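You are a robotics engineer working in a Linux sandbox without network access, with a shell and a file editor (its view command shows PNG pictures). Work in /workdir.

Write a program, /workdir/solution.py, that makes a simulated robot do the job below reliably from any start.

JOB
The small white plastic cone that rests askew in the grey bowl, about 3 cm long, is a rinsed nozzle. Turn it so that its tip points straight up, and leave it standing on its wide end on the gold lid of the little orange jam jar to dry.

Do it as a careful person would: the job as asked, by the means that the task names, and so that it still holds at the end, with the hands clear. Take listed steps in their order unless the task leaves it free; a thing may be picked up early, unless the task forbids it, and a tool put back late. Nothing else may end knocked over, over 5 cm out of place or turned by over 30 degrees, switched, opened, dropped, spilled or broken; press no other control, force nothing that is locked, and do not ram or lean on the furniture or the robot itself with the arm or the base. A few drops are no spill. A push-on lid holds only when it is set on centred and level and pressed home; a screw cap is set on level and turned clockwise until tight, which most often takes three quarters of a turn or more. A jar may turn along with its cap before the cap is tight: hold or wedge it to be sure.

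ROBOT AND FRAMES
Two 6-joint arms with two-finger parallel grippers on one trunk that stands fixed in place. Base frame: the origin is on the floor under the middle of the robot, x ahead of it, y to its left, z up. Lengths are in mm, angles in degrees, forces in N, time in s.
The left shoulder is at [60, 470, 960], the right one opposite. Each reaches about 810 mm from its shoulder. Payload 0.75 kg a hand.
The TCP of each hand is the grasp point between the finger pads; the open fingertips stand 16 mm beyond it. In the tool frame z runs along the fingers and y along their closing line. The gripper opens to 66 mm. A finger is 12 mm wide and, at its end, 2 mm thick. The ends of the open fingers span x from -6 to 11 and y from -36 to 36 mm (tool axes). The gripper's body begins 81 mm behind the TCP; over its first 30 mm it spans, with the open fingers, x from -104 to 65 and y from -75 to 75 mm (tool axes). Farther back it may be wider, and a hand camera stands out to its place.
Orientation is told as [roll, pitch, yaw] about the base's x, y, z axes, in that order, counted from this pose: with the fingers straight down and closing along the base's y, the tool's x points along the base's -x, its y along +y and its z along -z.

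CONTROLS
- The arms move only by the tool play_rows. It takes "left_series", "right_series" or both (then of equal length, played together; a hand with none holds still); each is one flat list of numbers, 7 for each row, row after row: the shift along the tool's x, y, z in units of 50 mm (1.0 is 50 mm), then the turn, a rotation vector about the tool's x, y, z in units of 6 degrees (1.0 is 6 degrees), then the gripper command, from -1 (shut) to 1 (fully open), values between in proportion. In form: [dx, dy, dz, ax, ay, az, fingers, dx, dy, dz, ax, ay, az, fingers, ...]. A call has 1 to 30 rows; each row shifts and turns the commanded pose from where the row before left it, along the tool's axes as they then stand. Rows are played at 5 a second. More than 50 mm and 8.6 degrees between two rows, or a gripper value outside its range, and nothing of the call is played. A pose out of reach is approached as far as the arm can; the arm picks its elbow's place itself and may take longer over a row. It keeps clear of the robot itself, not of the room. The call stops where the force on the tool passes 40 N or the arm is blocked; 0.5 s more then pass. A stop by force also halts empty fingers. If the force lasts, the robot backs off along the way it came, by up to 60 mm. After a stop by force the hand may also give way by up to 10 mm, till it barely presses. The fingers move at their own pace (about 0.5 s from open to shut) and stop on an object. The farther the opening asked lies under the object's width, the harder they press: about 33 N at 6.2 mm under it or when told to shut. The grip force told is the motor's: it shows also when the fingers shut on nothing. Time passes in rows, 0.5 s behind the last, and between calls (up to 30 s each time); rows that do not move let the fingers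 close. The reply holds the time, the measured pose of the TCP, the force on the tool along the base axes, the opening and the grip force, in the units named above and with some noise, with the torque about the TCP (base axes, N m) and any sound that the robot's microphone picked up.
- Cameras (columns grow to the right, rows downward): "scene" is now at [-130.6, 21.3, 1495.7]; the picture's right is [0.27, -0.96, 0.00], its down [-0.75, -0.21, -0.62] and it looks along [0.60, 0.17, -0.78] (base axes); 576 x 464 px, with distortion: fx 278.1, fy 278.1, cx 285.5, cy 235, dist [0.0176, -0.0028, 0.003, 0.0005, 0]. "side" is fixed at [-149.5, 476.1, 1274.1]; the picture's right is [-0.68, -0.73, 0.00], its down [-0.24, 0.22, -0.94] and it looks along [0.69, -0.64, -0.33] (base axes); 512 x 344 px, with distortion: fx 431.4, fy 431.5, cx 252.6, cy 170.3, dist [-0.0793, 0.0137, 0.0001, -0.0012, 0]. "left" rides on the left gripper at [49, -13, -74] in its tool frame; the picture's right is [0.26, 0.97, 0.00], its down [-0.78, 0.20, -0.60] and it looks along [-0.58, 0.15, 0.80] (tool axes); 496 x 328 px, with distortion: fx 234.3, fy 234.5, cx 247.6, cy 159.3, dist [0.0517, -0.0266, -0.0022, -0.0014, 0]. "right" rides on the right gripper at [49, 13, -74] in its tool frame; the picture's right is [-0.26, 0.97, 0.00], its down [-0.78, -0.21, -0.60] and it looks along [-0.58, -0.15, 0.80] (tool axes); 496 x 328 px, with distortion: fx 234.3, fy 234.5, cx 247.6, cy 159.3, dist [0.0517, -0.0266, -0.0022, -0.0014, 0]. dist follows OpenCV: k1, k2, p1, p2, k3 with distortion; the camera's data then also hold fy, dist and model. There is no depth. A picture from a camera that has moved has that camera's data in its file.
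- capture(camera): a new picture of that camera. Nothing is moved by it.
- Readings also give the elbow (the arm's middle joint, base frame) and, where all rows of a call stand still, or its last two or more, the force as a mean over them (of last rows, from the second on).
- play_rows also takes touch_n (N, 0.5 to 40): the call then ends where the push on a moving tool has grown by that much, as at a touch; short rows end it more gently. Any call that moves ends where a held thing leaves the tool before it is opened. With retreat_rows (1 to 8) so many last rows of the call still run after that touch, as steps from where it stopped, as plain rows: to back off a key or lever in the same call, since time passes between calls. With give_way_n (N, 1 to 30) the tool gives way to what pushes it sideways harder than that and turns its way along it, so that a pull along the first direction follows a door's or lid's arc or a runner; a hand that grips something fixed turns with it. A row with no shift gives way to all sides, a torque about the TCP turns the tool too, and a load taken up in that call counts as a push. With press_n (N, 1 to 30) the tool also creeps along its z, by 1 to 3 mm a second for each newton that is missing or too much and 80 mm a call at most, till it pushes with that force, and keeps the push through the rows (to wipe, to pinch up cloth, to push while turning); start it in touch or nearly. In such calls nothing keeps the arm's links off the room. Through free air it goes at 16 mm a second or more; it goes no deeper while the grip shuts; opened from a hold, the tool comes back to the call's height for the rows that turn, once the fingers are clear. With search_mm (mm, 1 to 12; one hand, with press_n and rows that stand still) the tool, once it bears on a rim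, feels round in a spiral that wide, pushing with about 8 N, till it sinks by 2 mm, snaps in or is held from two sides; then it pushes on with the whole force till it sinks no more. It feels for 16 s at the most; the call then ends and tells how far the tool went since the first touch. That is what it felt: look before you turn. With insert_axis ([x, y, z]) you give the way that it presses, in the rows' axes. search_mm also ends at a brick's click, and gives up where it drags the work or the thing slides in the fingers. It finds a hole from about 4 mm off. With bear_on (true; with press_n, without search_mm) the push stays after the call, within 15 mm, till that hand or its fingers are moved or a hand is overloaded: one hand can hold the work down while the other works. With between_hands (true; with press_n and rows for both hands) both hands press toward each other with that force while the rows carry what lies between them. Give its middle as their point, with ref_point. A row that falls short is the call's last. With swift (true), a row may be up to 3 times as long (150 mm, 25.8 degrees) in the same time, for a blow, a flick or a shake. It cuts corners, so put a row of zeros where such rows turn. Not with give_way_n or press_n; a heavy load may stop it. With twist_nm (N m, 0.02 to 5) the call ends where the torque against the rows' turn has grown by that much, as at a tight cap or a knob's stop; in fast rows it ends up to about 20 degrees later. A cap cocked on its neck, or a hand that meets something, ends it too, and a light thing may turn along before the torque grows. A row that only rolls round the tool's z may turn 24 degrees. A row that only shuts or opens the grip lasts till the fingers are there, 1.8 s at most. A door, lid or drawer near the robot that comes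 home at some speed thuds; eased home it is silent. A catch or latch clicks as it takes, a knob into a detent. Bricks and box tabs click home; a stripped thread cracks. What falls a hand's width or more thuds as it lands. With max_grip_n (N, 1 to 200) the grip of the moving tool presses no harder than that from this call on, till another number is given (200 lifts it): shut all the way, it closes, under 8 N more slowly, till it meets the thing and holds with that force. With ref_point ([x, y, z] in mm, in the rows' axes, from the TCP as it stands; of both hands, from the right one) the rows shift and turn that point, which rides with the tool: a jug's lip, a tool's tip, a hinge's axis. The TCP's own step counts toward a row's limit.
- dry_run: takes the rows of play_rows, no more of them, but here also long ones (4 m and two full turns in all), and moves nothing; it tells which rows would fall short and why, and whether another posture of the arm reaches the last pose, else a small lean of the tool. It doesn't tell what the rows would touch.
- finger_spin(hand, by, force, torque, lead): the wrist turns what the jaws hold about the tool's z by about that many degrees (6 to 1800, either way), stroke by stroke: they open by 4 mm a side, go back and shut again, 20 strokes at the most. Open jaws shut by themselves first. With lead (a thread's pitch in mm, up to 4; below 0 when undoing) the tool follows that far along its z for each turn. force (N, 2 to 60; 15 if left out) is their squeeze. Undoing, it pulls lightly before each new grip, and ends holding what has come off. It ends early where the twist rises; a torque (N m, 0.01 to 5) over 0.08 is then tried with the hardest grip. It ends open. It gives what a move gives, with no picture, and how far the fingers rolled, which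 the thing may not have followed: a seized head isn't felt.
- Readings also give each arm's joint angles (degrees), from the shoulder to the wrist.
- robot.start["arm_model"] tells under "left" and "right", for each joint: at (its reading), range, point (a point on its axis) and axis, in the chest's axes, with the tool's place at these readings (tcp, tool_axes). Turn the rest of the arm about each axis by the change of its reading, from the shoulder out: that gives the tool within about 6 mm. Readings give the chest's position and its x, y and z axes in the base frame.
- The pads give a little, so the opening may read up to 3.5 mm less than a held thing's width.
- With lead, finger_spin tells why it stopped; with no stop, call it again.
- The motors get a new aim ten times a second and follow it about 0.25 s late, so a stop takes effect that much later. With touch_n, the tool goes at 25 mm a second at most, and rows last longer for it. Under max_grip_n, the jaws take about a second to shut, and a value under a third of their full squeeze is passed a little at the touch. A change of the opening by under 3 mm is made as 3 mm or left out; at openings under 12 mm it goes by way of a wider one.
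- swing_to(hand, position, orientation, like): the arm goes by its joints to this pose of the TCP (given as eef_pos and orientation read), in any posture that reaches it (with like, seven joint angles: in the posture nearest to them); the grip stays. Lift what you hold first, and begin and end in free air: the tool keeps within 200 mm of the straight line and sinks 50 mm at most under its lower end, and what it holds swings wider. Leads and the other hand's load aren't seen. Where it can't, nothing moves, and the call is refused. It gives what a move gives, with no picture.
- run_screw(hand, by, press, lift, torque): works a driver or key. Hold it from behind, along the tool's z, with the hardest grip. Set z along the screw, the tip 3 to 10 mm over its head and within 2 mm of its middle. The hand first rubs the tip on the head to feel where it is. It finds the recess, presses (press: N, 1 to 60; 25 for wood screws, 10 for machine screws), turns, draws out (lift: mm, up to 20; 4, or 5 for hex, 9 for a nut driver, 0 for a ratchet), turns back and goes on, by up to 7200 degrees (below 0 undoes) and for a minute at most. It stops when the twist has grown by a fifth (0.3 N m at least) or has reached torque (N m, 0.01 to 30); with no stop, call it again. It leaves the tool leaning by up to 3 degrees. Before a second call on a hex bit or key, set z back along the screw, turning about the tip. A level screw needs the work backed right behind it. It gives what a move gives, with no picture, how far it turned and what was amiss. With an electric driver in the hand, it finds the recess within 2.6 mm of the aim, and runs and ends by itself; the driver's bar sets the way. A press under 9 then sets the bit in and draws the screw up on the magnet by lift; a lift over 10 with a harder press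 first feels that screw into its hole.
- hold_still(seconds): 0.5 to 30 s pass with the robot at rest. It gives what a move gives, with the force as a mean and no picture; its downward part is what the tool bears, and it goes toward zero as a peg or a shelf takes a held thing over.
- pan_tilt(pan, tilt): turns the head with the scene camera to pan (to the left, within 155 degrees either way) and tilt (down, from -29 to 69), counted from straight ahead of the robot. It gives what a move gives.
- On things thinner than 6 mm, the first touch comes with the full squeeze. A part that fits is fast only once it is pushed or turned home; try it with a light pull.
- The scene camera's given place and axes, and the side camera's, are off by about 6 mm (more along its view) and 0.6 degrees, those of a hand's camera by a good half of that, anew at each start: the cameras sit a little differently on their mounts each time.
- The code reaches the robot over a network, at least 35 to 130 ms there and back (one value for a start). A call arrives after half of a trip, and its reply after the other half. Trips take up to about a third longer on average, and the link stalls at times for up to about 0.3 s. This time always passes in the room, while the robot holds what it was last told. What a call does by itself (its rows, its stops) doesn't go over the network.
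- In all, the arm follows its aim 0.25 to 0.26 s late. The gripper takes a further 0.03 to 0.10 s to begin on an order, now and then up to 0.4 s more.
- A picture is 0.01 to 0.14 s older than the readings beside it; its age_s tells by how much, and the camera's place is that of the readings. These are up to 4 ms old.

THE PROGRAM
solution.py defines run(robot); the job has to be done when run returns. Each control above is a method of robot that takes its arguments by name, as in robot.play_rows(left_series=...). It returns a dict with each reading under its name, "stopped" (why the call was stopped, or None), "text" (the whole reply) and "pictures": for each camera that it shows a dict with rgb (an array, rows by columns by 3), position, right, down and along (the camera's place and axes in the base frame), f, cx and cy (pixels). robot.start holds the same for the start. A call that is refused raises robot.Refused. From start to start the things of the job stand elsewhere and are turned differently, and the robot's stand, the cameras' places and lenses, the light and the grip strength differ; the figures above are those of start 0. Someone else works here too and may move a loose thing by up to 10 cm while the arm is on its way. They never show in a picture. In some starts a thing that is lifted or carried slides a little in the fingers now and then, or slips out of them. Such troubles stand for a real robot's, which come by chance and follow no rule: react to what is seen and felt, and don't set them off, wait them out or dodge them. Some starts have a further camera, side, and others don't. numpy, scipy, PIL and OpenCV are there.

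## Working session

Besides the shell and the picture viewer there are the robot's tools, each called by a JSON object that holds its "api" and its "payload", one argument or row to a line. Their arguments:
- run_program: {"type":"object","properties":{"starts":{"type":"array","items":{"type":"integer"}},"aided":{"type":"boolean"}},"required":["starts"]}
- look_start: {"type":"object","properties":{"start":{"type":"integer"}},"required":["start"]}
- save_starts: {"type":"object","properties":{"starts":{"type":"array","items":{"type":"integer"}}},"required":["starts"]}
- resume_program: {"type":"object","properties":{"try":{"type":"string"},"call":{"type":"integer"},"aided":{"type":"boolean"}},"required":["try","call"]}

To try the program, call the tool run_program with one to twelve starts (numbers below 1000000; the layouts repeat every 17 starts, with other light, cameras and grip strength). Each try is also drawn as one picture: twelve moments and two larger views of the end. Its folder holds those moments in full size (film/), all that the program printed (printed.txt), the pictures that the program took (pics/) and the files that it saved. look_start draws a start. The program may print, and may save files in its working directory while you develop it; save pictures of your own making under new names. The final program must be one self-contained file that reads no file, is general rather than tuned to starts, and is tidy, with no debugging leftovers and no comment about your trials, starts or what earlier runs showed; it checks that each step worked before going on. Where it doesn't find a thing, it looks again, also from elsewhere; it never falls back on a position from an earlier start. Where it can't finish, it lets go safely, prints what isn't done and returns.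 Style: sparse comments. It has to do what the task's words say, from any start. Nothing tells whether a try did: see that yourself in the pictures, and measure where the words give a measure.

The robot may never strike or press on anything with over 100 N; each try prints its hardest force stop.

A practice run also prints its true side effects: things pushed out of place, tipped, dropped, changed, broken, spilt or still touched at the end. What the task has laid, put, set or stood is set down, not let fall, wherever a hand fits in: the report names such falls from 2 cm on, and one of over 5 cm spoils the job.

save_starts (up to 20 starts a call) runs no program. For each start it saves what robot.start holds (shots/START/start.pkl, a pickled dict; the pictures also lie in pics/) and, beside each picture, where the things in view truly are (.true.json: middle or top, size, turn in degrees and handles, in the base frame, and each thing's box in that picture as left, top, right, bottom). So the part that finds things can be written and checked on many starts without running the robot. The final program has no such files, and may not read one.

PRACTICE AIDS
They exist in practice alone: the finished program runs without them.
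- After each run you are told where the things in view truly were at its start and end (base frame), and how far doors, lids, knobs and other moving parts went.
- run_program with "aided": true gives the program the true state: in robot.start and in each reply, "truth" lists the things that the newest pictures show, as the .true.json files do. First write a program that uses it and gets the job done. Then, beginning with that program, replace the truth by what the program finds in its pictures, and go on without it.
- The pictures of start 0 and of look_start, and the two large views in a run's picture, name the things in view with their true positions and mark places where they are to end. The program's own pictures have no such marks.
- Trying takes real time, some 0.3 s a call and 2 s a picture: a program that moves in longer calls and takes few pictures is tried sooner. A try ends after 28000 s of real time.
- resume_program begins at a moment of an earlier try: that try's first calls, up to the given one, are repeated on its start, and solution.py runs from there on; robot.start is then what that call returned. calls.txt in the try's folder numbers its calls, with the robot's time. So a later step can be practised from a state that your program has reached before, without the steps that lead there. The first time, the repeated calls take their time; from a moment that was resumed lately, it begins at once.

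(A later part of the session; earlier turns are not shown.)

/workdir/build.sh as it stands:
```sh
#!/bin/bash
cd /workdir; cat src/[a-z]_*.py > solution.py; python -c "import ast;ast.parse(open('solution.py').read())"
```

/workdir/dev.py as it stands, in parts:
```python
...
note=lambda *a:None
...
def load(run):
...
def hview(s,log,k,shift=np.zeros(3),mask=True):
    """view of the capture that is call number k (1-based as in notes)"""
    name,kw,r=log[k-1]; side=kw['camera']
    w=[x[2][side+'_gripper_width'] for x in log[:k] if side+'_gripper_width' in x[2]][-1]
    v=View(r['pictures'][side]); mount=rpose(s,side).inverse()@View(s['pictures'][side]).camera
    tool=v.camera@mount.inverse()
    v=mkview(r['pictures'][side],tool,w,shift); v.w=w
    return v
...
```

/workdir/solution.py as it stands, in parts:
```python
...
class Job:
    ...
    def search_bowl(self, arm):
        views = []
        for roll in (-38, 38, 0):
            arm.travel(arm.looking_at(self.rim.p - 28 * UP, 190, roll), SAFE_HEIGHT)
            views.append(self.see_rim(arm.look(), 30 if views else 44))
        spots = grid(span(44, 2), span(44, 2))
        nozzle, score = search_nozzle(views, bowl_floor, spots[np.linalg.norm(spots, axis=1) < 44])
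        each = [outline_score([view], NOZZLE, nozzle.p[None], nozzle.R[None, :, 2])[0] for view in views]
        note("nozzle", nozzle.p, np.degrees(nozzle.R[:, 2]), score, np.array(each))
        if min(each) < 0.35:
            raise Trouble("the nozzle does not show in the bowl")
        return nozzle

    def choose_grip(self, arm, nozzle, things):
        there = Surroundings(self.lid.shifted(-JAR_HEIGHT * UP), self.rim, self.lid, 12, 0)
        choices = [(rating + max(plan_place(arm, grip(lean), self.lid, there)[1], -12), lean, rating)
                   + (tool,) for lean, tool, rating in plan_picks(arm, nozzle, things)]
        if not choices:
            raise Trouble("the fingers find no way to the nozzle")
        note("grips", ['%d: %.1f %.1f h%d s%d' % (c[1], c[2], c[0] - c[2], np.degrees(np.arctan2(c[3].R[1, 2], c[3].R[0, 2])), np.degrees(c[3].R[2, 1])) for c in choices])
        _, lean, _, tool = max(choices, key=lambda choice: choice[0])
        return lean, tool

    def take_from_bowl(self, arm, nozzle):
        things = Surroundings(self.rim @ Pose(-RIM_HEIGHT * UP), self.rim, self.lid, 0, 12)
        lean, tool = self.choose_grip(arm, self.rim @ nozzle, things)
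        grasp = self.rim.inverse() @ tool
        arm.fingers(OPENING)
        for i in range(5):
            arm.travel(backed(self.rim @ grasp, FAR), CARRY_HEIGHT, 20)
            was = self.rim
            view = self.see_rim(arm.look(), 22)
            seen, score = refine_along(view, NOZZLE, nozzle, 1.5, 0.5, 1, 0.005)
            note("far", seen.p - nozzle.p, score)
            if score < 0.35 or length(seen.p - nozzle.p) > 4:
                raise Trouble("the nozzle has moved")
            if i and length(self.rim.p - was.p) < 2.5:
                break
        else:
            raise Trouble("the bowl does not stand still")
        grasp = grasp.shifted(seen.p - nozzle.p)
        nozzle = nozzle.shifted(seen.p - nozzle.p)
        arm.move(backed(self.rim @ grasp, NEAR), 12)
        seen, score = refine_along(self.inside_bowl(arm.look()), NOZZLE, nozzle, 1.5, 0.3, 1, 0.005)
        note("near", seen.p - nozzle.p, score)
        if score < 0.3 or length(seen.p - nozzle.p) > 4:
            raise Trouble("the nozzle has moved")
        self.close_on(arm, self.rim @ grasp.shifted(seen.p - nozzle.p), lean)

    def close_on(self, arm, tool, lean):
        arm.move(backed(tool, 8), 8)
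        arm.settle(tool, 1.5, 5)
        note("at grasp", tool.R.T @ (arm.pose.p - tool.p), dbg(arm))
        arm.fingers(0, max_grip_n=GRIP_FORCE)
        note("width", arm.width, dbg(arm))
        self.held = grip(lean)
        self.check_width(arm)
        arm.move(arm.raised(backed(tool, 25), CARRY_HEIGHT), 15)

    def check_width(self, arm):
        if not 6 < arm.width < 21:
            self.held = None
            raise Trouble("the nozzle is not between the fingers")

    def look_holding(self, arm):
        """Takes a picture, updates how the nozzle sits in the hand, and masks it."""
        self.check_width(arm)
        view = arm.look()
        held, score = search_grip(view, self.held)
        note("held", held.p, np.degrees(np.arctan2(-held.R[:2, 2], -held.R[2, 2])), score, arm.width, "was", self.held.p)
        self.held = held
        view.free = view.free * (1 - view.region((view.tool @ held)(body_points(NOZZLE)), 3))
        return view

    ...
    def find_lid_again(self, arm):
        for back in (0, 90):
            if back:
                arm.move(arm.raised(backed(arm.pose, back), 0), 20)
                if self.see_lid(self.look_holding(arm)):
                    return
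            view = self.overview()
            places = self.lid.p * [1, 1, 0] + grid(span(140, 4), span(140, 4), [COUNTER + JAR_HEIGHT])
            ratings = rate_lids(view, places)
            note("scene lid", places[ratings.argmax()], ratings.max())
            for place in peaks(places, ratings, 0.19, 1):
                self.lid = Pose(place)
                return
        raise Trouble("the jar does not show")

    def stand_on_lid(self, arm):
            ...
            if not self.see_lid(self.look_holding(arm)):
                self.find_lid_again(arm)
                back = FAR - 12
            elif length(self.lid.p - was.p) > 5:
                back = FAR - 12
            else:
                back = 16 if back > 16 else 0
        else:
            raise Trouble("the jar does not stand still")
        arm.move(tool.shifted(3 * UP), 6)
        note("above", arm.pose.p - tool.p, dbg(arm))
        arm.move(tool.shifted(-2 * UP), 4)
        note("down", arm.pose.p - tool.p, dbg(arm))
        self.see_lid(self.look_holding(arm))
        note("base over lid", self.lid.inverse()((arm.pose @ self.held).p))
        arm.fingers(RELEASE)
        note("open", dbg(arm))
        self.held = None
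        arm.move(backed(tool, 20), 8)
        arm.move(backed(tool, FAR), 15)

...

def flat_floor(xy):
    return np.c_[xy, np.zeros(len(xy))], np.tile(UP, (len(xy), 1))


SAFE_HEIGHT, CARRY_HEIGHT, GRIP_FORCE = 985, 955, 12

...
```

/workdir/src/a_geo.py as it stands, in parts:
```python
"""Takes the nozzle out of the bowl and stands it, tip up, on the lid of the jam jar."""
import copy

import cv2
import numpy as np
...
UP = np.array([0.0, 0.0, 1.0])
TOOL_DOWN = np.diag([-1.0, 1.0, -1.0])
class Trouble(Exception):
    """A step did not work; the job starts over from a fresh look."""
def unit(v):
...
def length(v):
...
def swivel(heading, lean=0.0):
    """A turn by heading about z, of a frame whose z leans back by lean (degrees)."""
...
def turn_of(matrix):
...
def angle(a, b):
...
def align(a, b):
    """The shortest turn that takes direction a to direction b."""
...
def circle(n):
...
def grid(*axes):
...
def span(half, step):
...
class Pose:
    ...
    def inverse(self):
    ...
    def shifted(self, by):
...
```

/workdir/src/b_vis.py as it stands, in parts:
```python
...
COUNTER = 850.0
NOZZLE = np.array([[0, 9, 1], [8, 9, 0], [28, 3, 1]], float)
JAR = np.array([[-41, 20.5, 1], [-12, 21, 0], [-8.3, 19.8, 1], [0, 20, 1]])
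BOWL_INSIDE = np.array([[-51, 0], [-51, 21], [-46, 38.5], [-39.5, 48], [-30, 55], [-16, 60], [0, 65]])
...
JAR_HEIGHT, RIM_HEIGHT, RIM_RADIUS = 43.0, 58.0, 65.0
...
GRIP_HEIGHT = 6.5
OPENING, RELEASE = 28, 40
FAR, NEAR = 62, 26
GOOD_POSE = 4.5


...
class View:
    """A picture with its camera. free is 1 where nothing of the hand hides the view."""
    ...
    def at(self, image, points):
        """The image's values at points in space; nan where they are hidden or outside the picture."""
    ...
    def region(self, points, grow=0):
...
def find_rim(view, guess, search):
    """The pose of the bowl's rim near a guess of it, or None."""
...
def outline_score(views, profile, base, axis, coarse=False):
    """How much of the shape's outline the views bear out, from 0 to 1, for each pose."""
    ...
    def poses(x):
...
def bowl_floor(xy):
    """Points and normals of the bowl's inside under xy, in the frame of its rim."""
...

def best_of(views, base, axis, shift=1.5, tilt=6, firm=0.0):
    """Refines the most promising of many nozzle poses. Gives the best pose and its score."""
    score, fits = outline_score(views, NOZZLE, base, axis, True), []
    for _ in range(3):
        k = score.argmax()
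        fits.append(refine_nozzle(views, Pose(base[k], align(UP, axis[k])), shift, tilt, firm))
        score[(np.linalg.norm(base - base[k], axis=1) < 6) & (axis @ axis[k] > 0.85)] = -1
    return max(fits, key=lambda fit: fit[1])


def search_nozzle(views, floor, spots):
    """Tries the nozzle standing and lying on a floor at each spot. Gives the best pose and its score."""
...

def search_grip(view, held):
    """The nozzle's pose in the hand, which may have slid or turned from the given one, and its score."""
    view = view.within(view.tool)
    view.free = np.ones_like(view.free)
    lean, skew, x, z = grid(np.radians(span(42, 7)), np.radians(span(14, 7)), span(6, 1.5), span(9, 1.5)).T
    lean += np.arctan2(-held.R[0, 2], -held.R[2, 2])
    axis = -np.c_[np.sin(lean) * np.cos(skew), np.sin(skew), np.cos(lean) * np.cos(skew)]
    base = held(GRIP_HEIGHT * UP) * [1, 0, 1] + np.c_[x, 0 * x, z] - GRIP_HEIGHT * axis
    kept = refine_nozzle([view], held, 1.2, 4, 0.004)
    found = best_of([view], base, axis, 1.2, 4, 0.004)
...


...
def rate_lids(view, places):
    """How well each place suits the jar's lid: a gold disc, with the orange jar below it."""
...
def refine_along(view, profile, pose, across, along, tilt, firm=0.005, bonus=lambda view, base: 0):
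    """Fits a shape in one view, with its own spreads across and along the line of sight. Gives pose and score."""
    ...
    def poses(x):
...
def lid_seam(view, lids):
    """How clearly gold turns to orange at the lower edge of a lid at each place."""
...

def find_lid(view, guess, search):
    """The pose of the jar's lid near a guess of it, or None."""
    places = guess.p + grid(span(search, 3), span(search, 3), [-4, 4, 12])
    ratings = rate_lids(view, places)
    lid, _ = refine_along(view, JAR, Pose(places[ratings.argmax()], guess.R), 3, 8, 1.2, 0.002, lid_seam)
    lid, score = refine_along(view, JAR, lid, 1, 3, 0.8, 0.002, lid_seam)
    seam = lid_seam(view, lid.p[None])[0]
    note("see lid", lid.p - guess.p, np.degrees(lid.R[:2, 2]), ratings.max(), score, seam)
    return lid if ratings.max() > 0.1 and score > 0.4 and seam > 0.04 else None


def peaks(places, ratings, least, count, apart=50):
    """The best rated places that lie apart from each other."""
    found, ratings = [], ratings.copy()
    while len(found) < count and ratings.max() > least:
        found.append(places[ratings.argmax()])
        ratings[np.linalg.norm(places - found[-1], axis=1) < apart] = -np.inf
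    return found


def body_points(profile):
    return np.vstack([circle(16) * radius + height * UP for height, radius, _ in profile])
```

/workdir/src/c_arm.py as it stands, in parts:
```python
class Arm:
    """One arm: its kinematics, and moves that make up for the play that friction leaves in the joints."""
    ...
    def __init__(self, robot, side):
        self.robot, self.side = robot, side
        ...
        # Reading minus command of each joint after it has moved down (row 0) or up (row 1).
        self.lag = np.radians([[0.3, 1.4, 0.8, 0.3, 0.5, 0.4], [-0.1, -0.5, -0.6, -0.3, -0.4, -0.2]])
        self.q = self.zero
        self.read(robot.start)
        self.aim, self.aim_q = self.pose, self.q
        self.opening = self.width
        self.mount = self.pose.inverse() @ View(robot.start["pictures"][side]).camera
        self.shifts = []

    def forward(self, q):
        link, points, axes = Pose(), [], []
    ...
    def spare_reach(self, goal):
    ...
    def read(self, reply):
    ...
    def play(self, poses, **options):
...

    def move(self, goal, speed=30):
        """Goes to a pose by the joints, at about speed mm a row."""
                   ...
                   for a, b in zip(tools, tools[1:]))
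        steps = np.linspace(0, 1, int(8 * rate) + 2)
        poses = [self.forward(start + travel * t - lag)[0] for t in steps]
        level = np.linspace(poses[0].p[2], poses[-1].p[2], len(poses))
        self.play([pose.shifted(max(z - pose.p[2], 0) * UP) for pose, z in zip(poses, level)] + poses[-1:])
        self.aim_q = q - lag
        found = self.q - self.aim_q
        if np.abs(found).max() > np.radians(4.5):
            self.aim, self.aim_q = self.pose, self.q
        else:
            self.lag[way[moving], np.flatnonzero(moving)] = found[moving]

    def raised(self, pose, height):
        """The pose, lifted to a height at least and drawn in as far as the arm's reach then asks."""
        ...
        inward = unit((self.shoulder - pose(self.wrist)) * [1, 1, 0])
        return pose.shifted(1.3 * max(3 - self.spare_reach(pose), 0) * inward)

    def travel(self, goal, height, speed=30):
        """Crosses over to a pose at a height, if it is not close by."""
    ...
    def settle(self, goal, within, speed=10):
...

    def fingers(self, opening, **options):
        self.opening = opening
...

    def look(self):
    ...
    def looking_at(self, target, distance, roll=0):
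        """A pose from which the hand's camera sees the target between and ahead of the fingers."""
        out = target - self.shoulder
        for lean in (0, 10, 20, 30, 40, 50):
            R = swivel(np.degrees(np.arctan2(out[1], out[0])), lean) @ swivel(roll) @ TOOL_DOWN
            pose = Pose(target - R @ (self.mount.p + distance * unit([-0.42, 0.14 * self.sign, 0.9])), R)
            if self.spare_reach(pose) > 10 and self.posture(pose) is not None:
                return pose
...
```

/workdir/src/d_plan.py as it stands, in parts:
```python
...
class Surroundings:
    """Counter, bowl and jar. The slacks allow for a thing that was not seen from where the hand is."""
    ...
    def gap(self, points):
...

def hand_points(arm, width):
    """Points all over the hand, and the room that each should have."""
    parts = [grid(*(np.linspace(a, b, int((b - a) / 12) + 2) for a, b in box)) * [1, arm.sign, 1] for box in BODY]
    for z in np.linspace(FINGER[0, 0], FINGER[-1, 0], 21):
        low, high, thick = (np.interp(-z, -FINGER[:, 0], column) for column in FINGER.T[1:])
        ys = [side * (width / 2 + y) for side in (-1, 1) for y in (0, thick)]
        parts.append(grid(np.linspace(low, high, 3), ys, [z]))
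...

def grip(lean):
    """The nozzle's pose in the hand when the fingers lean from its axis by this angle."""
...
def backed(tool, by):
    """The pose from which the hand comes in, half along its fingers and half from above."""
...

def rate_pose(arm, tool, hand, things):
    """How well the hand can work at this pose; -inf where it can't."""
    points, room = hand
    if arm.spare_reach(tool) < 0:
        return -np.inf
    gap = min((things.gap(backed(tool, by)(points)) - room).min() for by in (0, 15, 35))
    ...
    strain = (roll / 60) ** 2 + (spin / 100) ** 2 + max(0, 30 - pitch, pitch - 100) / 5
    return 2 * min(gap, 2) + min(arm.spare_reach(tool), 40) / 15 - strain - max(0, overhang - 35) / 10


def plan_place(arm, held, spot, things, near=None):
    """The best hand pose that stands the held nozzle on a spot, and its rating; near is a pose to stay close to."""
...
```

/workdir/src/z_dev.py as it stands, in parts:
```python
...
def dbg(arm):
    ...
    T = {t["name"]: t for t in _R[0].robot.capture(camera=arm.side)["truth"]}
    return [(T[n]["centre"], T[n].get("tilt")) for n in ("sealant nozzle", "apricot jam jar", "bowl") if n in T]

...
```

```bash
cd /workdir && cp -r src src_v1 && python - <<'E'
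p='src/b_vis.py'; s=open(p).read()
s=s.replace('''OPENING, RELEASE = 28, 40
FAR, NEAR = 62, 26
GOOD_POSE = 4.5
''','''OPENING = 28
GRIP_FORCE = 12
FAR, NEAR = 62, 26
SAFE_HEIGHT, CARRY_HEIGHT = 985, 960
MOST_TILT = 25
LYING = 106.7
''')
old=s[s.index("def find_lid("):s.index("def peaks(")]
new='''def find_lid(view, guess, search):
    """The pose of the jar's lid at a guess of it or else within search of that, or None."""
    places = guess.p + grid(span(search, 3), span(search, 3), [-4, 4, 12])
    fits = []
    for start in (guess.p, places[rate_lids(view, places).argmax()]):
        lid, _ = refine_along(view, JAR, Pose(start, guess.R), 3, 8, 1.2, 0.002, lid_seam)
        lid, score = refine_along(view, JAR, lid, 1, 3, 0.8, 0.002, lid_seam)
        fits.append((lid, score, lid_seam(view, lid.p[None])[0]))
    lid, score, seam = max(fits, key=lambda fit: fit[1] + fit[2])
    note("see lid", lid.p - guess.p, np.degrees(lid.R[:2, 2]), [round(float(x), 2) for f in fits for x in f[1:]])
    return lid if score > 0.42 and seam > 0.06 else None


def rate_whites(view, places):
    """How well each place suits a small white thing on a darker or warmer surface."""
    white = 0.6 * view.grey - view.yellow - view.red
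    around = np.sort(np.nan_to_num(view.at(white, places[:, None] + circle(16) * 25), nan=-9))
    return np.nan_to_num(view.at(white, places[:, None] + circle(4) * 3).mean(1) - around[:, -4], nan=-1) * (around[:, 6] > -9)


def find_loose(view, place, search):
    """The pose of the nozzle on a level surface near a place on it, or None."""
    places = place + grid(span(search, 3), span(search, 3), [10])
    for peak in peaks(places, rate_whites(view, places), 0.1, 2, 25):
        floor = Pose(peak - 10 * UP)
        nozzle, _ = search_nozzle([view.within(floor)], flat_floor, grid(span(16, 2), span(16, 2)))
        nozzle, score = refine_along(view, NOZZLE, floor @ nozzle, 1, 6, 2, 0.002)
        note("loose", peak - place, rate_whites(view, peak[None])[0], nozzle.p - place, np.degrees(nozzle.R[:, 2]), score)
        if score > 0.55:
            return nozzle
    return None


'''
s=s.replace(old,new)
s=s.replace('''def best_of(''','''def flat_floor(xy):
    return np.c_[xy, np.zeros(len(xy))], np.tile(UP, (len(xy), 1))


def best_of(''')
s=s.replace("lean += np.arctan2(-held.R[0, 2], -held.R[2, 2])","lean += np.radians(lean_of(held))")
s=s.replace('''def search_grip(''','''def lean_of(held):
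    return np.degrees(np.arctan2(-held.R[0, 2], -held.R[2, 2]))


def search_grip(''')
open(p,'w').write(s)

p='src/c_arm.py'; s=open(p).read()
s=s.replace("[[0.3, 1.4, 0.8, 0.3, 0.5, 0.4], [-0.1, -0.5, -0.6, -0.3, -0.4, -0.2]]","[[0.15, 1.4, 0.4, 0.1, 0.4, 0.15], [-0.15, -0.6, -0.5, -0.1, -0.1, -0.15]]")
s=s.replace("        self.shifts = []\n","        self.shifts = []\n        self.reserve = 10\n")
s=s.replace('''                self.aim, self.aim_q = self.pose, self.q
                raise Trouble''','''                self.aim, self.aim_q = self.pose, self.q
                # Near full stretch the joints' friction reads as a large force.
                if self.spare_reach(self.pose) < 40 and length(reply[self.side + "_contact_force"]) > 20:
                    self.reserve += 15
                raise Trouble''')
s=s.replace("def move(self, goal, speed=30):","def move(self, goal, speed=30, learn=True):")
s=s.replace('''        steps = np.linspace(0, 1, int(8 * rate) + 2)
''','''        steps = np.linspace(1, 0, int(11 * rate) + 3) ** 1.4
''')
s=s.replace("poses = [self.forward(start + travel * t - lag)[0] for t in steps]\n        level = np.linspace(poses[0].p[2], poses[-1].p[2], len(poses))","poses = [self.forward(q - travel * t - lag)[0] for t in steps]\n        level = poses[-1].p[2] + steps * (poses[0].p[2] - poses[-1].p[2])")
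s=s.replace(" for pose, z in zip(poses, level)] + poses[-1:])"," for pose, z in zip(poses, level)])")
s=s.replace('''        found = self.q - self.aim_q
        if np.abs(found).max() > np.radians(4.5):
            self.aim, self.aim_q = self.pose, self.q
        else:
            self.lag[way[moving], np.flatnonzero(moving)] = found[moving]
''','''        if np.abs(self.q - q).max() > np.radians(5):
            self.aim, self.aim_q = self.pose, self.q
        elif learn:
            self.lag += np.where(way == [[0], [1]], 0.7, 0.45) * moving * (self.q - q)
''')
s=s.replace('''    def fingers(self''','''    def lower(self, goal, doubt):
        """Comes down on a surface that lies within doubt of the goal's height, and then stops pressing on it."""
        self.move(goal.shifted((doubt + 3) * UP), 6)
        for height in np.arange(doubt, -doubt - 3, -2.5):
            was = self.pose.p[2] - goal.p[2]
            self.move(goal.shifted(height * UP), 4, learn=False)
            now = self.pose.p[2] - goal.p[2]
            note("lower", height, self.pose.p - goal.p, dbg(self))
            if now < 1.5 - doubt or (now > height + 4 and now > was - 1):
                break
        self.aim_q = self.q - self.lag.mean(0)
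        self.play([self.forward(self.aim_q)[0]])

    def fingers(self''')
s=s.replace("if self.spare_reach(pose) > 10 and","if self.spare_reach(pose) > self.reserve + 20 and")
s=s.replace("for lean in (0, 10, 20, 30, 40, 50):","for lean in range(0, 61, 5):")
s=s.replace("1.3 * max(3 - self.spare_reach(pose), 0)","1.3 * max(self.reserve - self.spare_reach(pose), 0)")
open(p,'w').write(s)

p='src/d_plan.py'; s=open(p).read()
s=s.replace("    if arm.spare_reach(tool) < 0:\n","    if arm.spare_reach(tool) < arm.reserve:\n")
s=s.replace("min(arm.spare_reach(tool), 40) / 15","min(arm.spare_reach(tool), 40) / 8")
s=s.replace("def hand_points(arm, width):\n    \"\"\"Points all over the hand,","def hand_points(arm):\n    \"\"\"Points all over the opened hand,").replace("(width / 2 + y) for side in (-1, 1) for y in (0, thick)]","(OPENING / 2 + y) for side in (-1, 1) for y in (0, thick)]")
s=s.replace("def rate_pose(arm, tool, hand, things):","def rate_pose(arm, tool, things):").replace("points, room = hand\n","points, room = arm.body\n")
s=s[:s.index("def plan_place")]+'''def set_on(spot, held, heading, lean):
    """The hand's pose that brings the held nozzle down on a spot, with its wide end over it."""
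    R = swivel(heading, lean) @ TOOL_DOWN
    lowest = (held(body_points(NOZZLE)) @ R.T)[:, 2].min()
    return spot @ Pose(-np.r_[(R @ held.p)[:2], lowest], R)


def plan_place(arm, held, spot, things, near=None):
    """The rating and the (heading, lean) of the best way to stand the nozzle on a spot. A small tilt rights itself."""
    best = -np.inf, None
    for off in (0, 5, -5, 10, -10, 15, -15, 20, -20, -24):
        lean = lean_of(held) + off
        if best[0] > 9 - abs(off) / 2 or angle(swivel(0, lean) @ TOOL_DOWN @ held.R[:, 2], UP) > MOST_TILT:
            continue
        for heading in range(-180, 180, 12):
            tool = set_on(spot, held, heading, lean)
            change = 0 if near is None else np.degrees(length(turn_of(tool.R @ near.T)))
            rating = rate_pose(arm, tool, things) - abs(off) / 2 - change / 40
            if rating > best[0]:
                best = rating, (heading, lean)
    return best


def sight(arm, tool, nozzle, things):
    """A penalty where the rim would hide the nozzle from the hand's camera on the way in."""
    eye = backed(tool, NEAR)(arm.mount.p)
    line = eye + np.linspace(0, 0.75, 24)[:, None] * (nozzle(GRIP_HEIGHT * UP) - eye)
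    return min(things.gap(line).min() - 6, 0) / 4


def plan_pick(arm, nozzle, things, outlook):
    """The rating, the lean and the hand's pose of the best grip; outlook(lean) rates what can follow it."""
    if nozzle.R[2, 2] > 0.6:
        leans, frames = range(8, 49, 5), [nozzle @ Pose(R=swivel(a)) for a in range(0, 360, 10)]
    else:
        across = unit(np.cross(UP, nozzle.R[:, 2]))
        level = Pose(nozzle.p, np.c_[np.cross(across, nozzle.R[:, 2]), across, nozzle.R[:, 2]])
        leans, frames = range(60, 131, 5), [level @ Pose(R=swivel(a)) for a in (-20, -10, 0, 10, 20)]
    best = -np.inf, None, None
    for lean in leans:
        for frame in frames:
            tool = frame @ grip(lean).inverse()
            rating = rate_pose(arm, tool, things)
            if rating > -np.inf:
                rating += sight(arm, tool, nozzle, things) - 20 * abs(tool.R[2, 1]) + outlook(lean)
                best = max(best, (rating, lean, tool), key=lambda plan: plan[0])
    return best
'''
i=s.index("def hand_points"); j=s.index("def grip(")
hp=s[i:j]; s=s[:i]+s[j:]
open(p,'w').write(s)
p='src/c_arm.py'; s=open(p).read()
hp=hp.replace("hand_points(arm)","hand_points(sign)").replace("arm.sign","sign")
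s="\n\n"+hp+s.lstrip("\n")
s=s.replace("        self.shifts = []\n","        self.body = hand_points(self.sign)\n        self.shifts = []\n")
open(p,'w').write(s)
p='src/a_geo.py'; s=open(p).read()
s=s.replace("import copy\n","import copy\nfrom functools import lru_cache\n")
open(p,'w').write(s)
E
cat > src/e_job.py <<'E'


class Job:
    def __init__(self, robot):
        self.robot = robot
        self.arms = [Arm(robot, "left"), Arm(robot, "right")]
        self.arm = self.arms[0]
        self.rim = self.lid = self.first_view = None
        self.held = None
        self.left_at = self.lost_at = None
        self.wrong_places = []
        self.head_turns = 0

    def park(self, arm):
        goal = Pose([330, 450 * arm.sign, 1120], TOOL_DOWN)
        if length(arm.pose.p - goal.p) > 30:
            arm.travel(goal, SAFE_HEIGHT)

    def overview(self):
        return View(self.robot.capture(camera="scene")["pictures"]["scene"])

    def turn_head(self):
        pan, tilt = [(0, 50), (22, 45), (-22, 45), (0, 60), (0, 35)][self.head_turns % 5]
        self.head_turns += 1
        self.robot.pan_tilt(pan=pan, tilt=tilt)

    def best_place(self, view, rate, height, least):
        places = grid(np.arange(220, 700, 4), span(600, 4), [COUNTER + height])
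        ratings = rate(view, places)
        for wrong in self.wrong_places:
            ratings -= 0.06 * (np.linalg.norm(places - wrong, axis=1) < 40)
        note("scene", peaks(places, ratings, 0, 1), [round(float(rate(view, p[None])[0]), 2) for p in peaks(places, ratings, 0, 2, 60)])
        return Pose(places[ratings.argmax()]) if ratings.max() > least else None

    def find_things(self):
        """Finds the bowl and the jar with the head's camera, and gives its view."""
        for least in (0.2, 0.19, 0.18, 0.17, 0.15, 0.12):
            view = self.overview()
            rim = self.best_place(view, rate_bowls, RIM_HEIGHT, least + 0.08)
            lid = self.best_place(view, rate_lids, JAR_HEIGHT, least)
            if rim and lid:
                self.rim, self.lid, self.first_view = rim, lid, self.first_view or view
                return view
            self.turn_head()
        raise Trouble("the bowl or the jar does not show")

    def best_arm(self, place, handicap=0):
        """The arm that best reaches both a place and the jar, and the distance that it needs."""
        needs = [arm.reserve + max(length((place - arm.shoulder)[:2]) + handicap,
                                   min(length((self.lid.p - arm.shoulder)[:2]), 700)) for arm in self.arms]
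        return self.arms[np.argmin(needs)], min(needs)

    def use(self, arm):
        if arm is not self.arm:
            self.park(self.arm)
        self.arm = arm
        if arm.width < 60:
            arm.fingers(66)

    def see_rim(self, view, search):
        rim = find_rim(view, self.rim, search)
        if rim is None:
            raise Trouble("the bowl is not where it was seen")
        note("rim", rim.p - self.rim.p, np.degrees(turn_of(rim.R))[:2])
        self.rim = rim

    def inside_bowl(self, view):
        view.free = view.free * view.region(self.rim(circle(40) * RIM_RADIUS), -4)
        return view

    def search_bowl(self):
        self.use(self.best_arm(self.rim.p, 40)[0])
        spots = grid(span(44, 2), span(44, 2))
        spots = spots[np.linalg.norm(spots, axis=1) < 44]
        self.wrong_places.append(self.rim.p)
        views = []
        for roll in (-38, 38, 0):
            self.arm.travel(self.arm.looking_at(self.rim.p - 28 * UP, 190, roll), SAFE_HEIGHT)
            view = self.arm.look()
            self.see_rim(view, 30 if views else 44)
            views.append(self.inside_bowl(view).within(self.rim))
        self.wrong_places.pop()
        nozzle, score = search_nozzle(views, bowl_floor, spots)
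        each = [outline_score([view], NOZZLE, nozzle.p[None], nozzle.R[None, :, 2])[0] for view in views]
        note("in bowl", nozzle.p, np.degrees(nozzle.R[:, 2]), score, np.array(each))
        if score > 0.5 and min(each) > 0.35:
            return self.rim @ nozzle
        if max(each) > 0.6:
            raise Trouble("the nozzle does not lie still")
        return None

    def search_level(self, place):
        self.use(self.best_arm(place)[0])
        for distance in (210, 160):
            pose = self.arm.looking_at(place + 10 * UP, distance)
            self.arm.travel(pose, SAFE_HEIGHT)
            view = self.arm.look()
            nozzle = find_loose(view, place, 90 if distance > 200 and place[2] < COUNTER + 20 else 27)
            if nozzle is None:
                return None
            place = np.r_[nozzle(12 * UP)[:2], place[2]]
        if place[2] > COUNTER + 20:
            self.see_lid(view, nozzle)
        return nozzle

    def strays(self, view):
        """Places on the counter where something small and white has turned up."""
        places = grid(np.arange(160, 700, 3), span(600, 3), [COUNTER + 10])
        places = places[np.linalg.norm((places - self.rim.p)[:, :2], axis=1) < 450]
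        earlier = np.max([rate_whites(self.first_view, places + by) for by in [0, *circle(6) * 7]], 0)
        ratings = rate_whites(view, places) - 1.5 * earlier.clip(0)
        note("strays", peaks(places, ratings, 0.12, 3), ratings.max())
        return [place - 10 * UP for place in peaks(places, ratings, 0.12, 3)]

    def find_nozzle(self, view):
        """Gives the nozzle's pose as the working arm sees it, and the height of its support (None: the bowl)."""
        places = [] if self.left_at is None else [self.left_at]
        places += self.strays(view) if view is not self.first_view else []
        middle = np.r_[(self.rim.p if self.lost_at is None else self.lost_at)[:2], COUNTER]
        places += [None, self.lid.p * [1, 1, 0] + (COUNTER + JAR_HEIGHT) * UP, middle, *(middle + circle(6) * 130)]
        for place in places:
            if place is None:
                nozzle = self.search_bowl()
            elif any(length((place - arm.shoulder)[:2]) < 680 for arm in self.arms):
                nozzle = self.search_level(place)
            else:
                continue
            if nozzle:
                return nozzle, place if place is None else place[2] - COUNTER
        raise Trouble("the nozzle does not show")

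    def around_jar(self):
        return Surroundings(self.lid @ Pose(-JAR_HEIGHT * UP), self.rim, self.lid, 12, 0)

    def outlook(self, arm):
        """Rates a lean of the grip by how well the nozzle can then be stood on the lid."""
        return lru_cache(None)(lambda lean: max(plan_place(arm, grip(lean), self.lid, self.around_jar())[0], -25))

    def follow(self, nozzle, in_bowl, near):
        """The nozzle's pose in a new picture, taken on the way to it."""
        view = self.arm.look()
        if in_bowl:
            if not near:
                in_rim = self.rim.inverse() @ nozzle
                self.see_rim(view, 22)
                nozzle = self.rim @ in_rim
            seen, score = refine_along(self.inside_bowl(view), NOZZLE, nozzle, 1.5, 0.4, 1)
        else:
            if not near:
                floor = np.r_[nozzle(12 * UP)[:2], nozzle(body_points(NOZZLE))[:, 2].min()]
                found = find_loose(view, floor, 21)
                nozzle = found if found and angle(found.R[:, 2], nozzle.R[:, 2]) < 15 else nozzle
            seen, score = refine_along(view, NOZZLE, nozzle, 1.5, 1.5, 1)
        note("near" if near else "far", seen.p - nozzle.p, score)
        if score < 0.4 or length(seen.p - nozzle.p) > 5:
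            raise Trouble("the nozzle has moved")
        return seen

    def take(self, nozzle, support):
        arm = self.arm
        if support is None:
            things = Surroundings(self.rim @ Pose(-RIM_HEIGHT * UP), self.rim, self.lid, 0, 12)
        else:
            counter = Pose((nozzle(body_points(NOZZLE))[:, 2].min() - support) * UP)
            things = Surroundings(counter, self.rim, self.lid, 6, -3 if support else 6)
        rating, lean, tool = plan_pick(arm, nozzle, things, self.outlook(arm))
        note("grip", arm.side, rating, lean, None if tool is None else np.degrees([np.arctan2(tool.R[1, 2], tool.R[0, 2]), tool.R[2, 1], np.arccos(-tool.R[2, 2])]))
        if tool is None:
            arm.reserve += 20
            raise Trouble("the fingers find no way to the nozzle")
        arm.fingers(OPENING)
        near = False
        for _ in range(6):
            arm.travel(backed(tool, NEAR if near else FAR), CARRY_HEIGHT, 12 if near else 20)
            seen = self.follow(nozzle, support is None, near)
            moved, nozzle = seen.p - nozzle.p, seen
            tool = tool.shifted(moved)
            if near:
                break
            near = length(moved) < 2.5
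        else:
            raise Trouble("the nozzle does not lie still")
        arm.move(backed(tool, 8), 8)
        arm.settle(tool, 1.5, 5)
        note("at grasp", tool.R.T @ (arm.pose.p - tool.p), dbg(arm))
        arm.fingers(0, max_grip_n=GRIP_FORCE)
        note("width", arm.width, dbg(arm))
        self.held = grip(lean)
        self.check_hold()
        self.left_at = None
        arm.move(arm.raised(backed(tool, 25), CARRY_HEIGHT), 15)

    def check_hold(self):
        if not 5 < self.arm.width < 24:
            self.held, self.lost_at = None, self.arm.pose.p
            raise Trouble("the nozzle is not between the fingers")

    def look_holding(self):
        """Takes a picture, updates how the nozzle sits in the hand, and masks it."""
        self.check_hold()
        view = self.arm.look()
        held, score = search_grip(view, self.held)
        note("held", held.p, lean_of(held), np.degrees(held.R[1, 2]), score, self.arm.width)
        if score > 0.45:
            self.held = held
        view.free = view.free * (1 - view.region((view.tool @ self.held)(body_points(NOZZLE)), 3))
        return view

    def see_lid(self, view, nozzle=None):
        if nozzle:
            view = copy.copy(view)
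            view.free, view.maps = view.free * (1 - view.region(nozzle(body_points(NOZZLE)), 3)), {}
        lid = find_lid(view, self.lid, 120)
        self.lid = lid or self.lid
        return lid is not None

    def find_lid_again(self):
        for back in (0, 90):
            if back:
                self.arm.move(self.arm.raised(backed(self.arm.pose, back), CARRY_HEIGHT), 20)
                if self.see_lid(self.look_holding()):
                    return
            places = self.lid.p * [1, 1, 0] + grid(span(140, 4), span(140, 4), [COUNTER + JAR_HEIGHT])
            ratings = rate_lids(self.overview(), places)
            note("scene lid", places[ratings.argmax()], ratings.max())
            if ratings.max() > 0.19:
                self.lid = Pose(places[ratings.argmax()])
                return
        self.wrong_places.append(self.lid.p)
        raise Trouble("the jar is not where it was seen")

    def hover(self):
        """Brings the nozzle to just above the lid, until two looks agree. Gives the pose that sets it down."""
        arm, agreed, turned = self.arm, 0, None
        for _ in range(14):
            if not agreed:
                rating, stance = plan_place(arm, self.held, self.lid, self.around_jar(), turned)
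                note("stance", rating, stance)
                if stance is None:
                    raise Trouble("the lid cannot be reached with this grip")
            tool = set_on(self.lid, self.held, *stance)
            if agreed == 2:
                return tool
            turned = tool.R
            arm.travel(backed(tool, 16 if agreed else 50), CARRY_HEIGHT, 12 if agreed else 20)
            lid, held = self.lid, self.held
            view = self.look_holding()
            if not self.see_lid(view):
                agreed = 0
                self.find_lid_again()
            elif length(self.lid.p - lid.p) > (8 if agreed else 5) or angle(self.held.R[:, 2], held.R[:, 2]) > 6:
                agreed = 0
            else:
                if agreed:
                    # From this close the hand hides too much of the lid to judge its distance.
                    ray = unit(self.lid.p - view.camera.p)
                    self.lid = Pose(self.lid.p - 0.75 * ray * (ray @ (self.lid.p - lid.p)), lid.R)
                agreed += 1
        raise Trouble("the jar does not stand still")

    def release(self, place):
        for _ in range(3):
            self.arm.fingers(OPENING)
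            if self.arm.width > OPENING - 4:
                break
        note("open", self.arm.width, dbg(self.arm))
        self.held, self.left_at, self.lost_at = None, place, place
        pose = self.arm.pose
        self.arm.move(self.arm.raised(backed(pose, 15), 0), 8)
        self.arm.move(self.arm.raised(backed(pose, FAR), 0), 15)

    def stand_on_lid(self):
        self.look_holding()
        for _ in range(3):
            self.arm.lower(self.hover(), 2.5)
            seen = self.see_lid(self.look_holding())
            base = self.lid.inverse()((self.arm.pose @ self.held).p)
            note("base over lid", base, dbg(self.arm))
            if seen and length(base[:2]) < 7 and base[2] < 9:
                self.release(np.r_[self.lid.p[:2], COUNTER + JAR_HEIGHT])
                return
            self.arm.move(self.arm.raised(backed(self.arm.pose, 30), 0), 12)
        raise Trouble("the nozzle does not come to rest on the lid")

    def is_done(self, nozzle):
        """Whether the nozzle stands upright, with all of its wide end on the lid."""
        on_lid = self.lid.inverse() @ nozzle
        note("done?", on_lid.p, angle(on_lid.R[:, 2], UP))
        return length(on_lid.p[:2]) < 9.5 and abs(on_lid.p[2]) < 10 and angle(on_lid.R[:, 2], UP) < 12

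    def free_spots(self):
        """Bare places on the counter, the handiest for a new grip first."""
        view, (front, back) = self.first_view, sorted([self.rim.p[0], self.lid.p[0]])
        spots = grid(np.arange(front - 10, back + 20, 15), span(500, 15), [COUNTER])
        bare = np.ones(len(spots), bool)
        for image, within in ((view.yellow + view.red, 0.25), (view.grey, 0.5)):
            wood = np.nanmedian(view.at(image, self.lid.p * [1, 1, 0] + circle(24) * 70 + COUNTER * UP))
            patches = view.at(image, spots[:, None] + np.vstack([circle(16) * 45, circle(8) * 20]))
            bare &= np.sum(np.nan_to_num(np.abs(patches - wood), nan=9) > within, 1) < 3
        for thing, room in ((self.rim, 130), (self.lid, 85)):
            bare &= np.linalg.norm((spots - thing.p)[:, :2], axis=1) > room
        return sorted((spot for spot in spots[bare] if length((spot - self.arm.shoulder)[:2]) < 650),
                      key=lambda spot: self.best_arm(spot, 20)[1] + 0.3 * length(spot - self.arm.pose.p))

    def plan_aside(self, spot):
        """A pose that stands the nozzle on a spot of the counter, or else lays it there as suits the next grip."""
        things = Surroundings(spot, self.rim, self.lid, 12, 12)
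        _, stance = plan_place(self.arm, self.held, spot, things)
        if stance:
            return set_on(spot, self.held, *stance)
        taker = self.best_arm(spot.p)[0]
        outlook = self.outlook(taker)
        tools = [set_on(spot, self.held, heading, lean_of(self.held) - LYING + off)
                 for heading in range(-180, 180, 20) for off in (0, 20)]
        ratings = [rate_pose(self.arm, tool, things) for tool in tools]
        ratings = [rating / 2 + plan_pick(taker, tool @ self.held, things, outlook)[0] if rating > -np.inf else rating
                   for tool, rating in zip(tools, ratings)]
        return tools[np.argmax(ratings)] if max(ratings) > -np.inf else None

    def put_aside(self):
        """Sets the nozzle down on the counter, or else back in the bowl."""
        arm = self.arm
        arm.move(arm.raised(arm.pose, CARRY_HEIGHT), 15)
        self.look_holding()
        for spot in self.free_spots()[:24:4]:
            tool = self.plan_aside(Pose(spot))
            note("aside", spot, None if tool is None else np.degrees((tool @ self.held).R[:, 2]))
            if tool:
                break
        else:
            spot, floor = None, self.rim @ Pose(BOWL_INSIDE[0, 0] * UP)
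            out = self.rim.p - arm.shoulder
            tool = set_on(floor, self.held, np.degrees(np.arctan2(out[1], out[0])), 15)
        arm.travel(backed(tool, 25), CARRY_HEIGHT, 20)
        self.check_hold()
        arm.lower(tool, 8)
        self.release(spot)

    def attempt(self):
        if self.held:
            self.put_aside()
        for arm in sorted(self.arms, key=lambda arm: arm is not self.arm):
            self.park(arm)
        nozzle, support = self.find_nozzle(self.find_things())
        if support and self.is_done(nozzle):
            return True
        self.take(nozzle, support)
        self.stand_on_lid()
        view = self.arm.look()
        nozzle = find_loose(view, self.lid.p, 24)
        return nozzle is not None and self.see_lid(view, nozzle) and self.is_done(nozzle)

    def withdraw(self):
        if self.held:
            self.put_aside()
        self.park(self.arm)


def run(robot):
    job = Job(robot)
    done = False
    for step, tries in ((job.attempt, 9), (job.withdraw, 3)):
        for _ in range(tries):
            try:
                if step() is not False:
                    done = done or step == job.attempt
                    break
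            except (Trouble, robot.Refused) as trouble:
                print(f"Trying again: {trouble}.")
                note("TROUBLE", trouble)
    print("The nozzle stands on the lid." if done else "Not done: the nozzle does not stand on the lid.")
E
sed -i 's/^    return \[(T\[n\]\["centre"\], T\[n\].get("tilt"))/    return [([int(x) for x in T[n]["centre"]], T[n].get("tilt"))/' src/z_dev.py; ./build.sh
cat > t9.py <<'E'
from dev import *
class Rb: pass
for st in range(17):
    s=pickle.load(open(f'shots/{st}/start.pkl','rb')); rb=Rb(); rb.start=s
    T={t['name']:t for t in json.load(open(f'shots/{st}/pics/000_scene.true.json'))['things']}
    b=np.array(T['bowl']['centre'])+[0,0,28.]; j=np.array(T['apricot jam jar']['centre'])+[0,0,21.]
    J=Job(rb); J.rim=Pose(b); J.lid=Pose(j); arm=J.arm=J.best_arm(b,40)[0]; J.first_view=View(s['pictures']['scene'])
    p,n=bowl_floor(np.array([7.,-28.])); noz=Pose(b+p,align(UP,n))
    t=time.time()
    W=Surroundings(Pose(b-58*UP),Pose(b),Pose(j),0,12)
    r,lean,tool=plan_pick(arm,noz,W,J.outlook(arm))
    if tool is None: print(st,arm.side,'none'); continue
    r2,stance=plan_place(arm,grip(lean),J.lid,J.around_jar())
    print(st,arm.side,'%.1f'%r,lean,np.degrees([np.arctan2(tool.R[1,2],tool.R[0,2]),tool.R[2,1]]),'%d'%arm.spare_reach(tool),'| %.1f'%r2,stance and (stance[0],round(stance[1]),int(arm.spare_reach(set_on(J.lid,grip(lean),*stance)))),'%.1fs'%(time.time()-t),len(J.free_spots()),J.free_spots()[:1])
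E
python t9.py
```

```text
0 left -1.7 18 [-33.8 -15.1] 171 | -1.5 (-36, 33, 17) 0.4s 24 [array([437.,  15., 850.])]
1 left 10.8 13 [-58.3  -1.1] 153 | 8.8 (-12, 13, 46) 0.6s 26 [array([400., 405., 850.])]
2 left 10.7 13 [-58.3  -1.1] 143 | 8.8 (-12, 13, 73) 0.6s 36 [array([384., 360., 850.])]
3 right 12.2 13 [-58.3  -1.1] 38 | 8.9 (12, 13, 94) 0.4s 1 [array([450.,  45., 850.])]
4 right 10.6 13 [-31.5  -3.8] 29 | 8.6 (12, 13, 219) 0.4s 82 [array([ 296., -285.,  850.])]
5 right 9.9 13 [-31.5  -3.8] 23 | 8.8 (12, 13, 144) 0.4s 116 [array([ 360., -270.,  850.])]
6 left 6.0 18 [-33.8 -15.1] 126 | 6.4 (-24, 18, 23) 0.6s 76 [array([382., 225., 850.])]
7 left 3.1 18 [-33.8 -15.1] 111 | 3.6 (-36, 23, 27) 0.6s 108 [array([339., 180., 850.])]
8 left 8.1 18 [-33.8 -15.1] 166 | 8.3 (-24, 18, 38) 0.5s 19 [array([450., 330., 850.])]
9 left 10.7 13 [-58.3  -1.1] 132 | 8.8 (-12, 13, 52) 0.6s 31 [array([400., 360., 850.])]
10 left 10.5 13 [-58.3  -1.1] 199 | 8.6 (-12, 13, 66) 0.7s 166 [array([342., 390., 850.])]
11 left 11.0 13 [-58.3  -1.1] 176 | 8.9 (-12, 13, 95) 0.6s 46 [array([400., 420., 850.])]
12 right 10.3 13 [-31.5  -3.8] 26 | 8.8 (12, 13, 194) 0.5s 53 [array([ 358., -315.,  850.])]
13 right 4.7 18 [-16.8 -15. ] 15 | 8.7 (12, 18, 171) 0.2s 0 []
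14 right 12.3 13 [-58.3  -1.1] 108 | 8.7 (12, 13, 248) 0.6s 72 [array([ 295., -465.,  850.])]
15 left 10.5 13 [-58.3  -1.1] 175 | 8.7 (-12, 13, 99) 0.6s 38 [array([351., 360., 850.])]
16 left 8.4 13 [-58.3  -1.1] 104 | 6.3 (-12, 13, 19) 0.5s 20 [array([450., 360., 850.])]
```

```bash
cd /workdir
./build.sh; wc -l solution.py
```

```text
1170 solution.py
```

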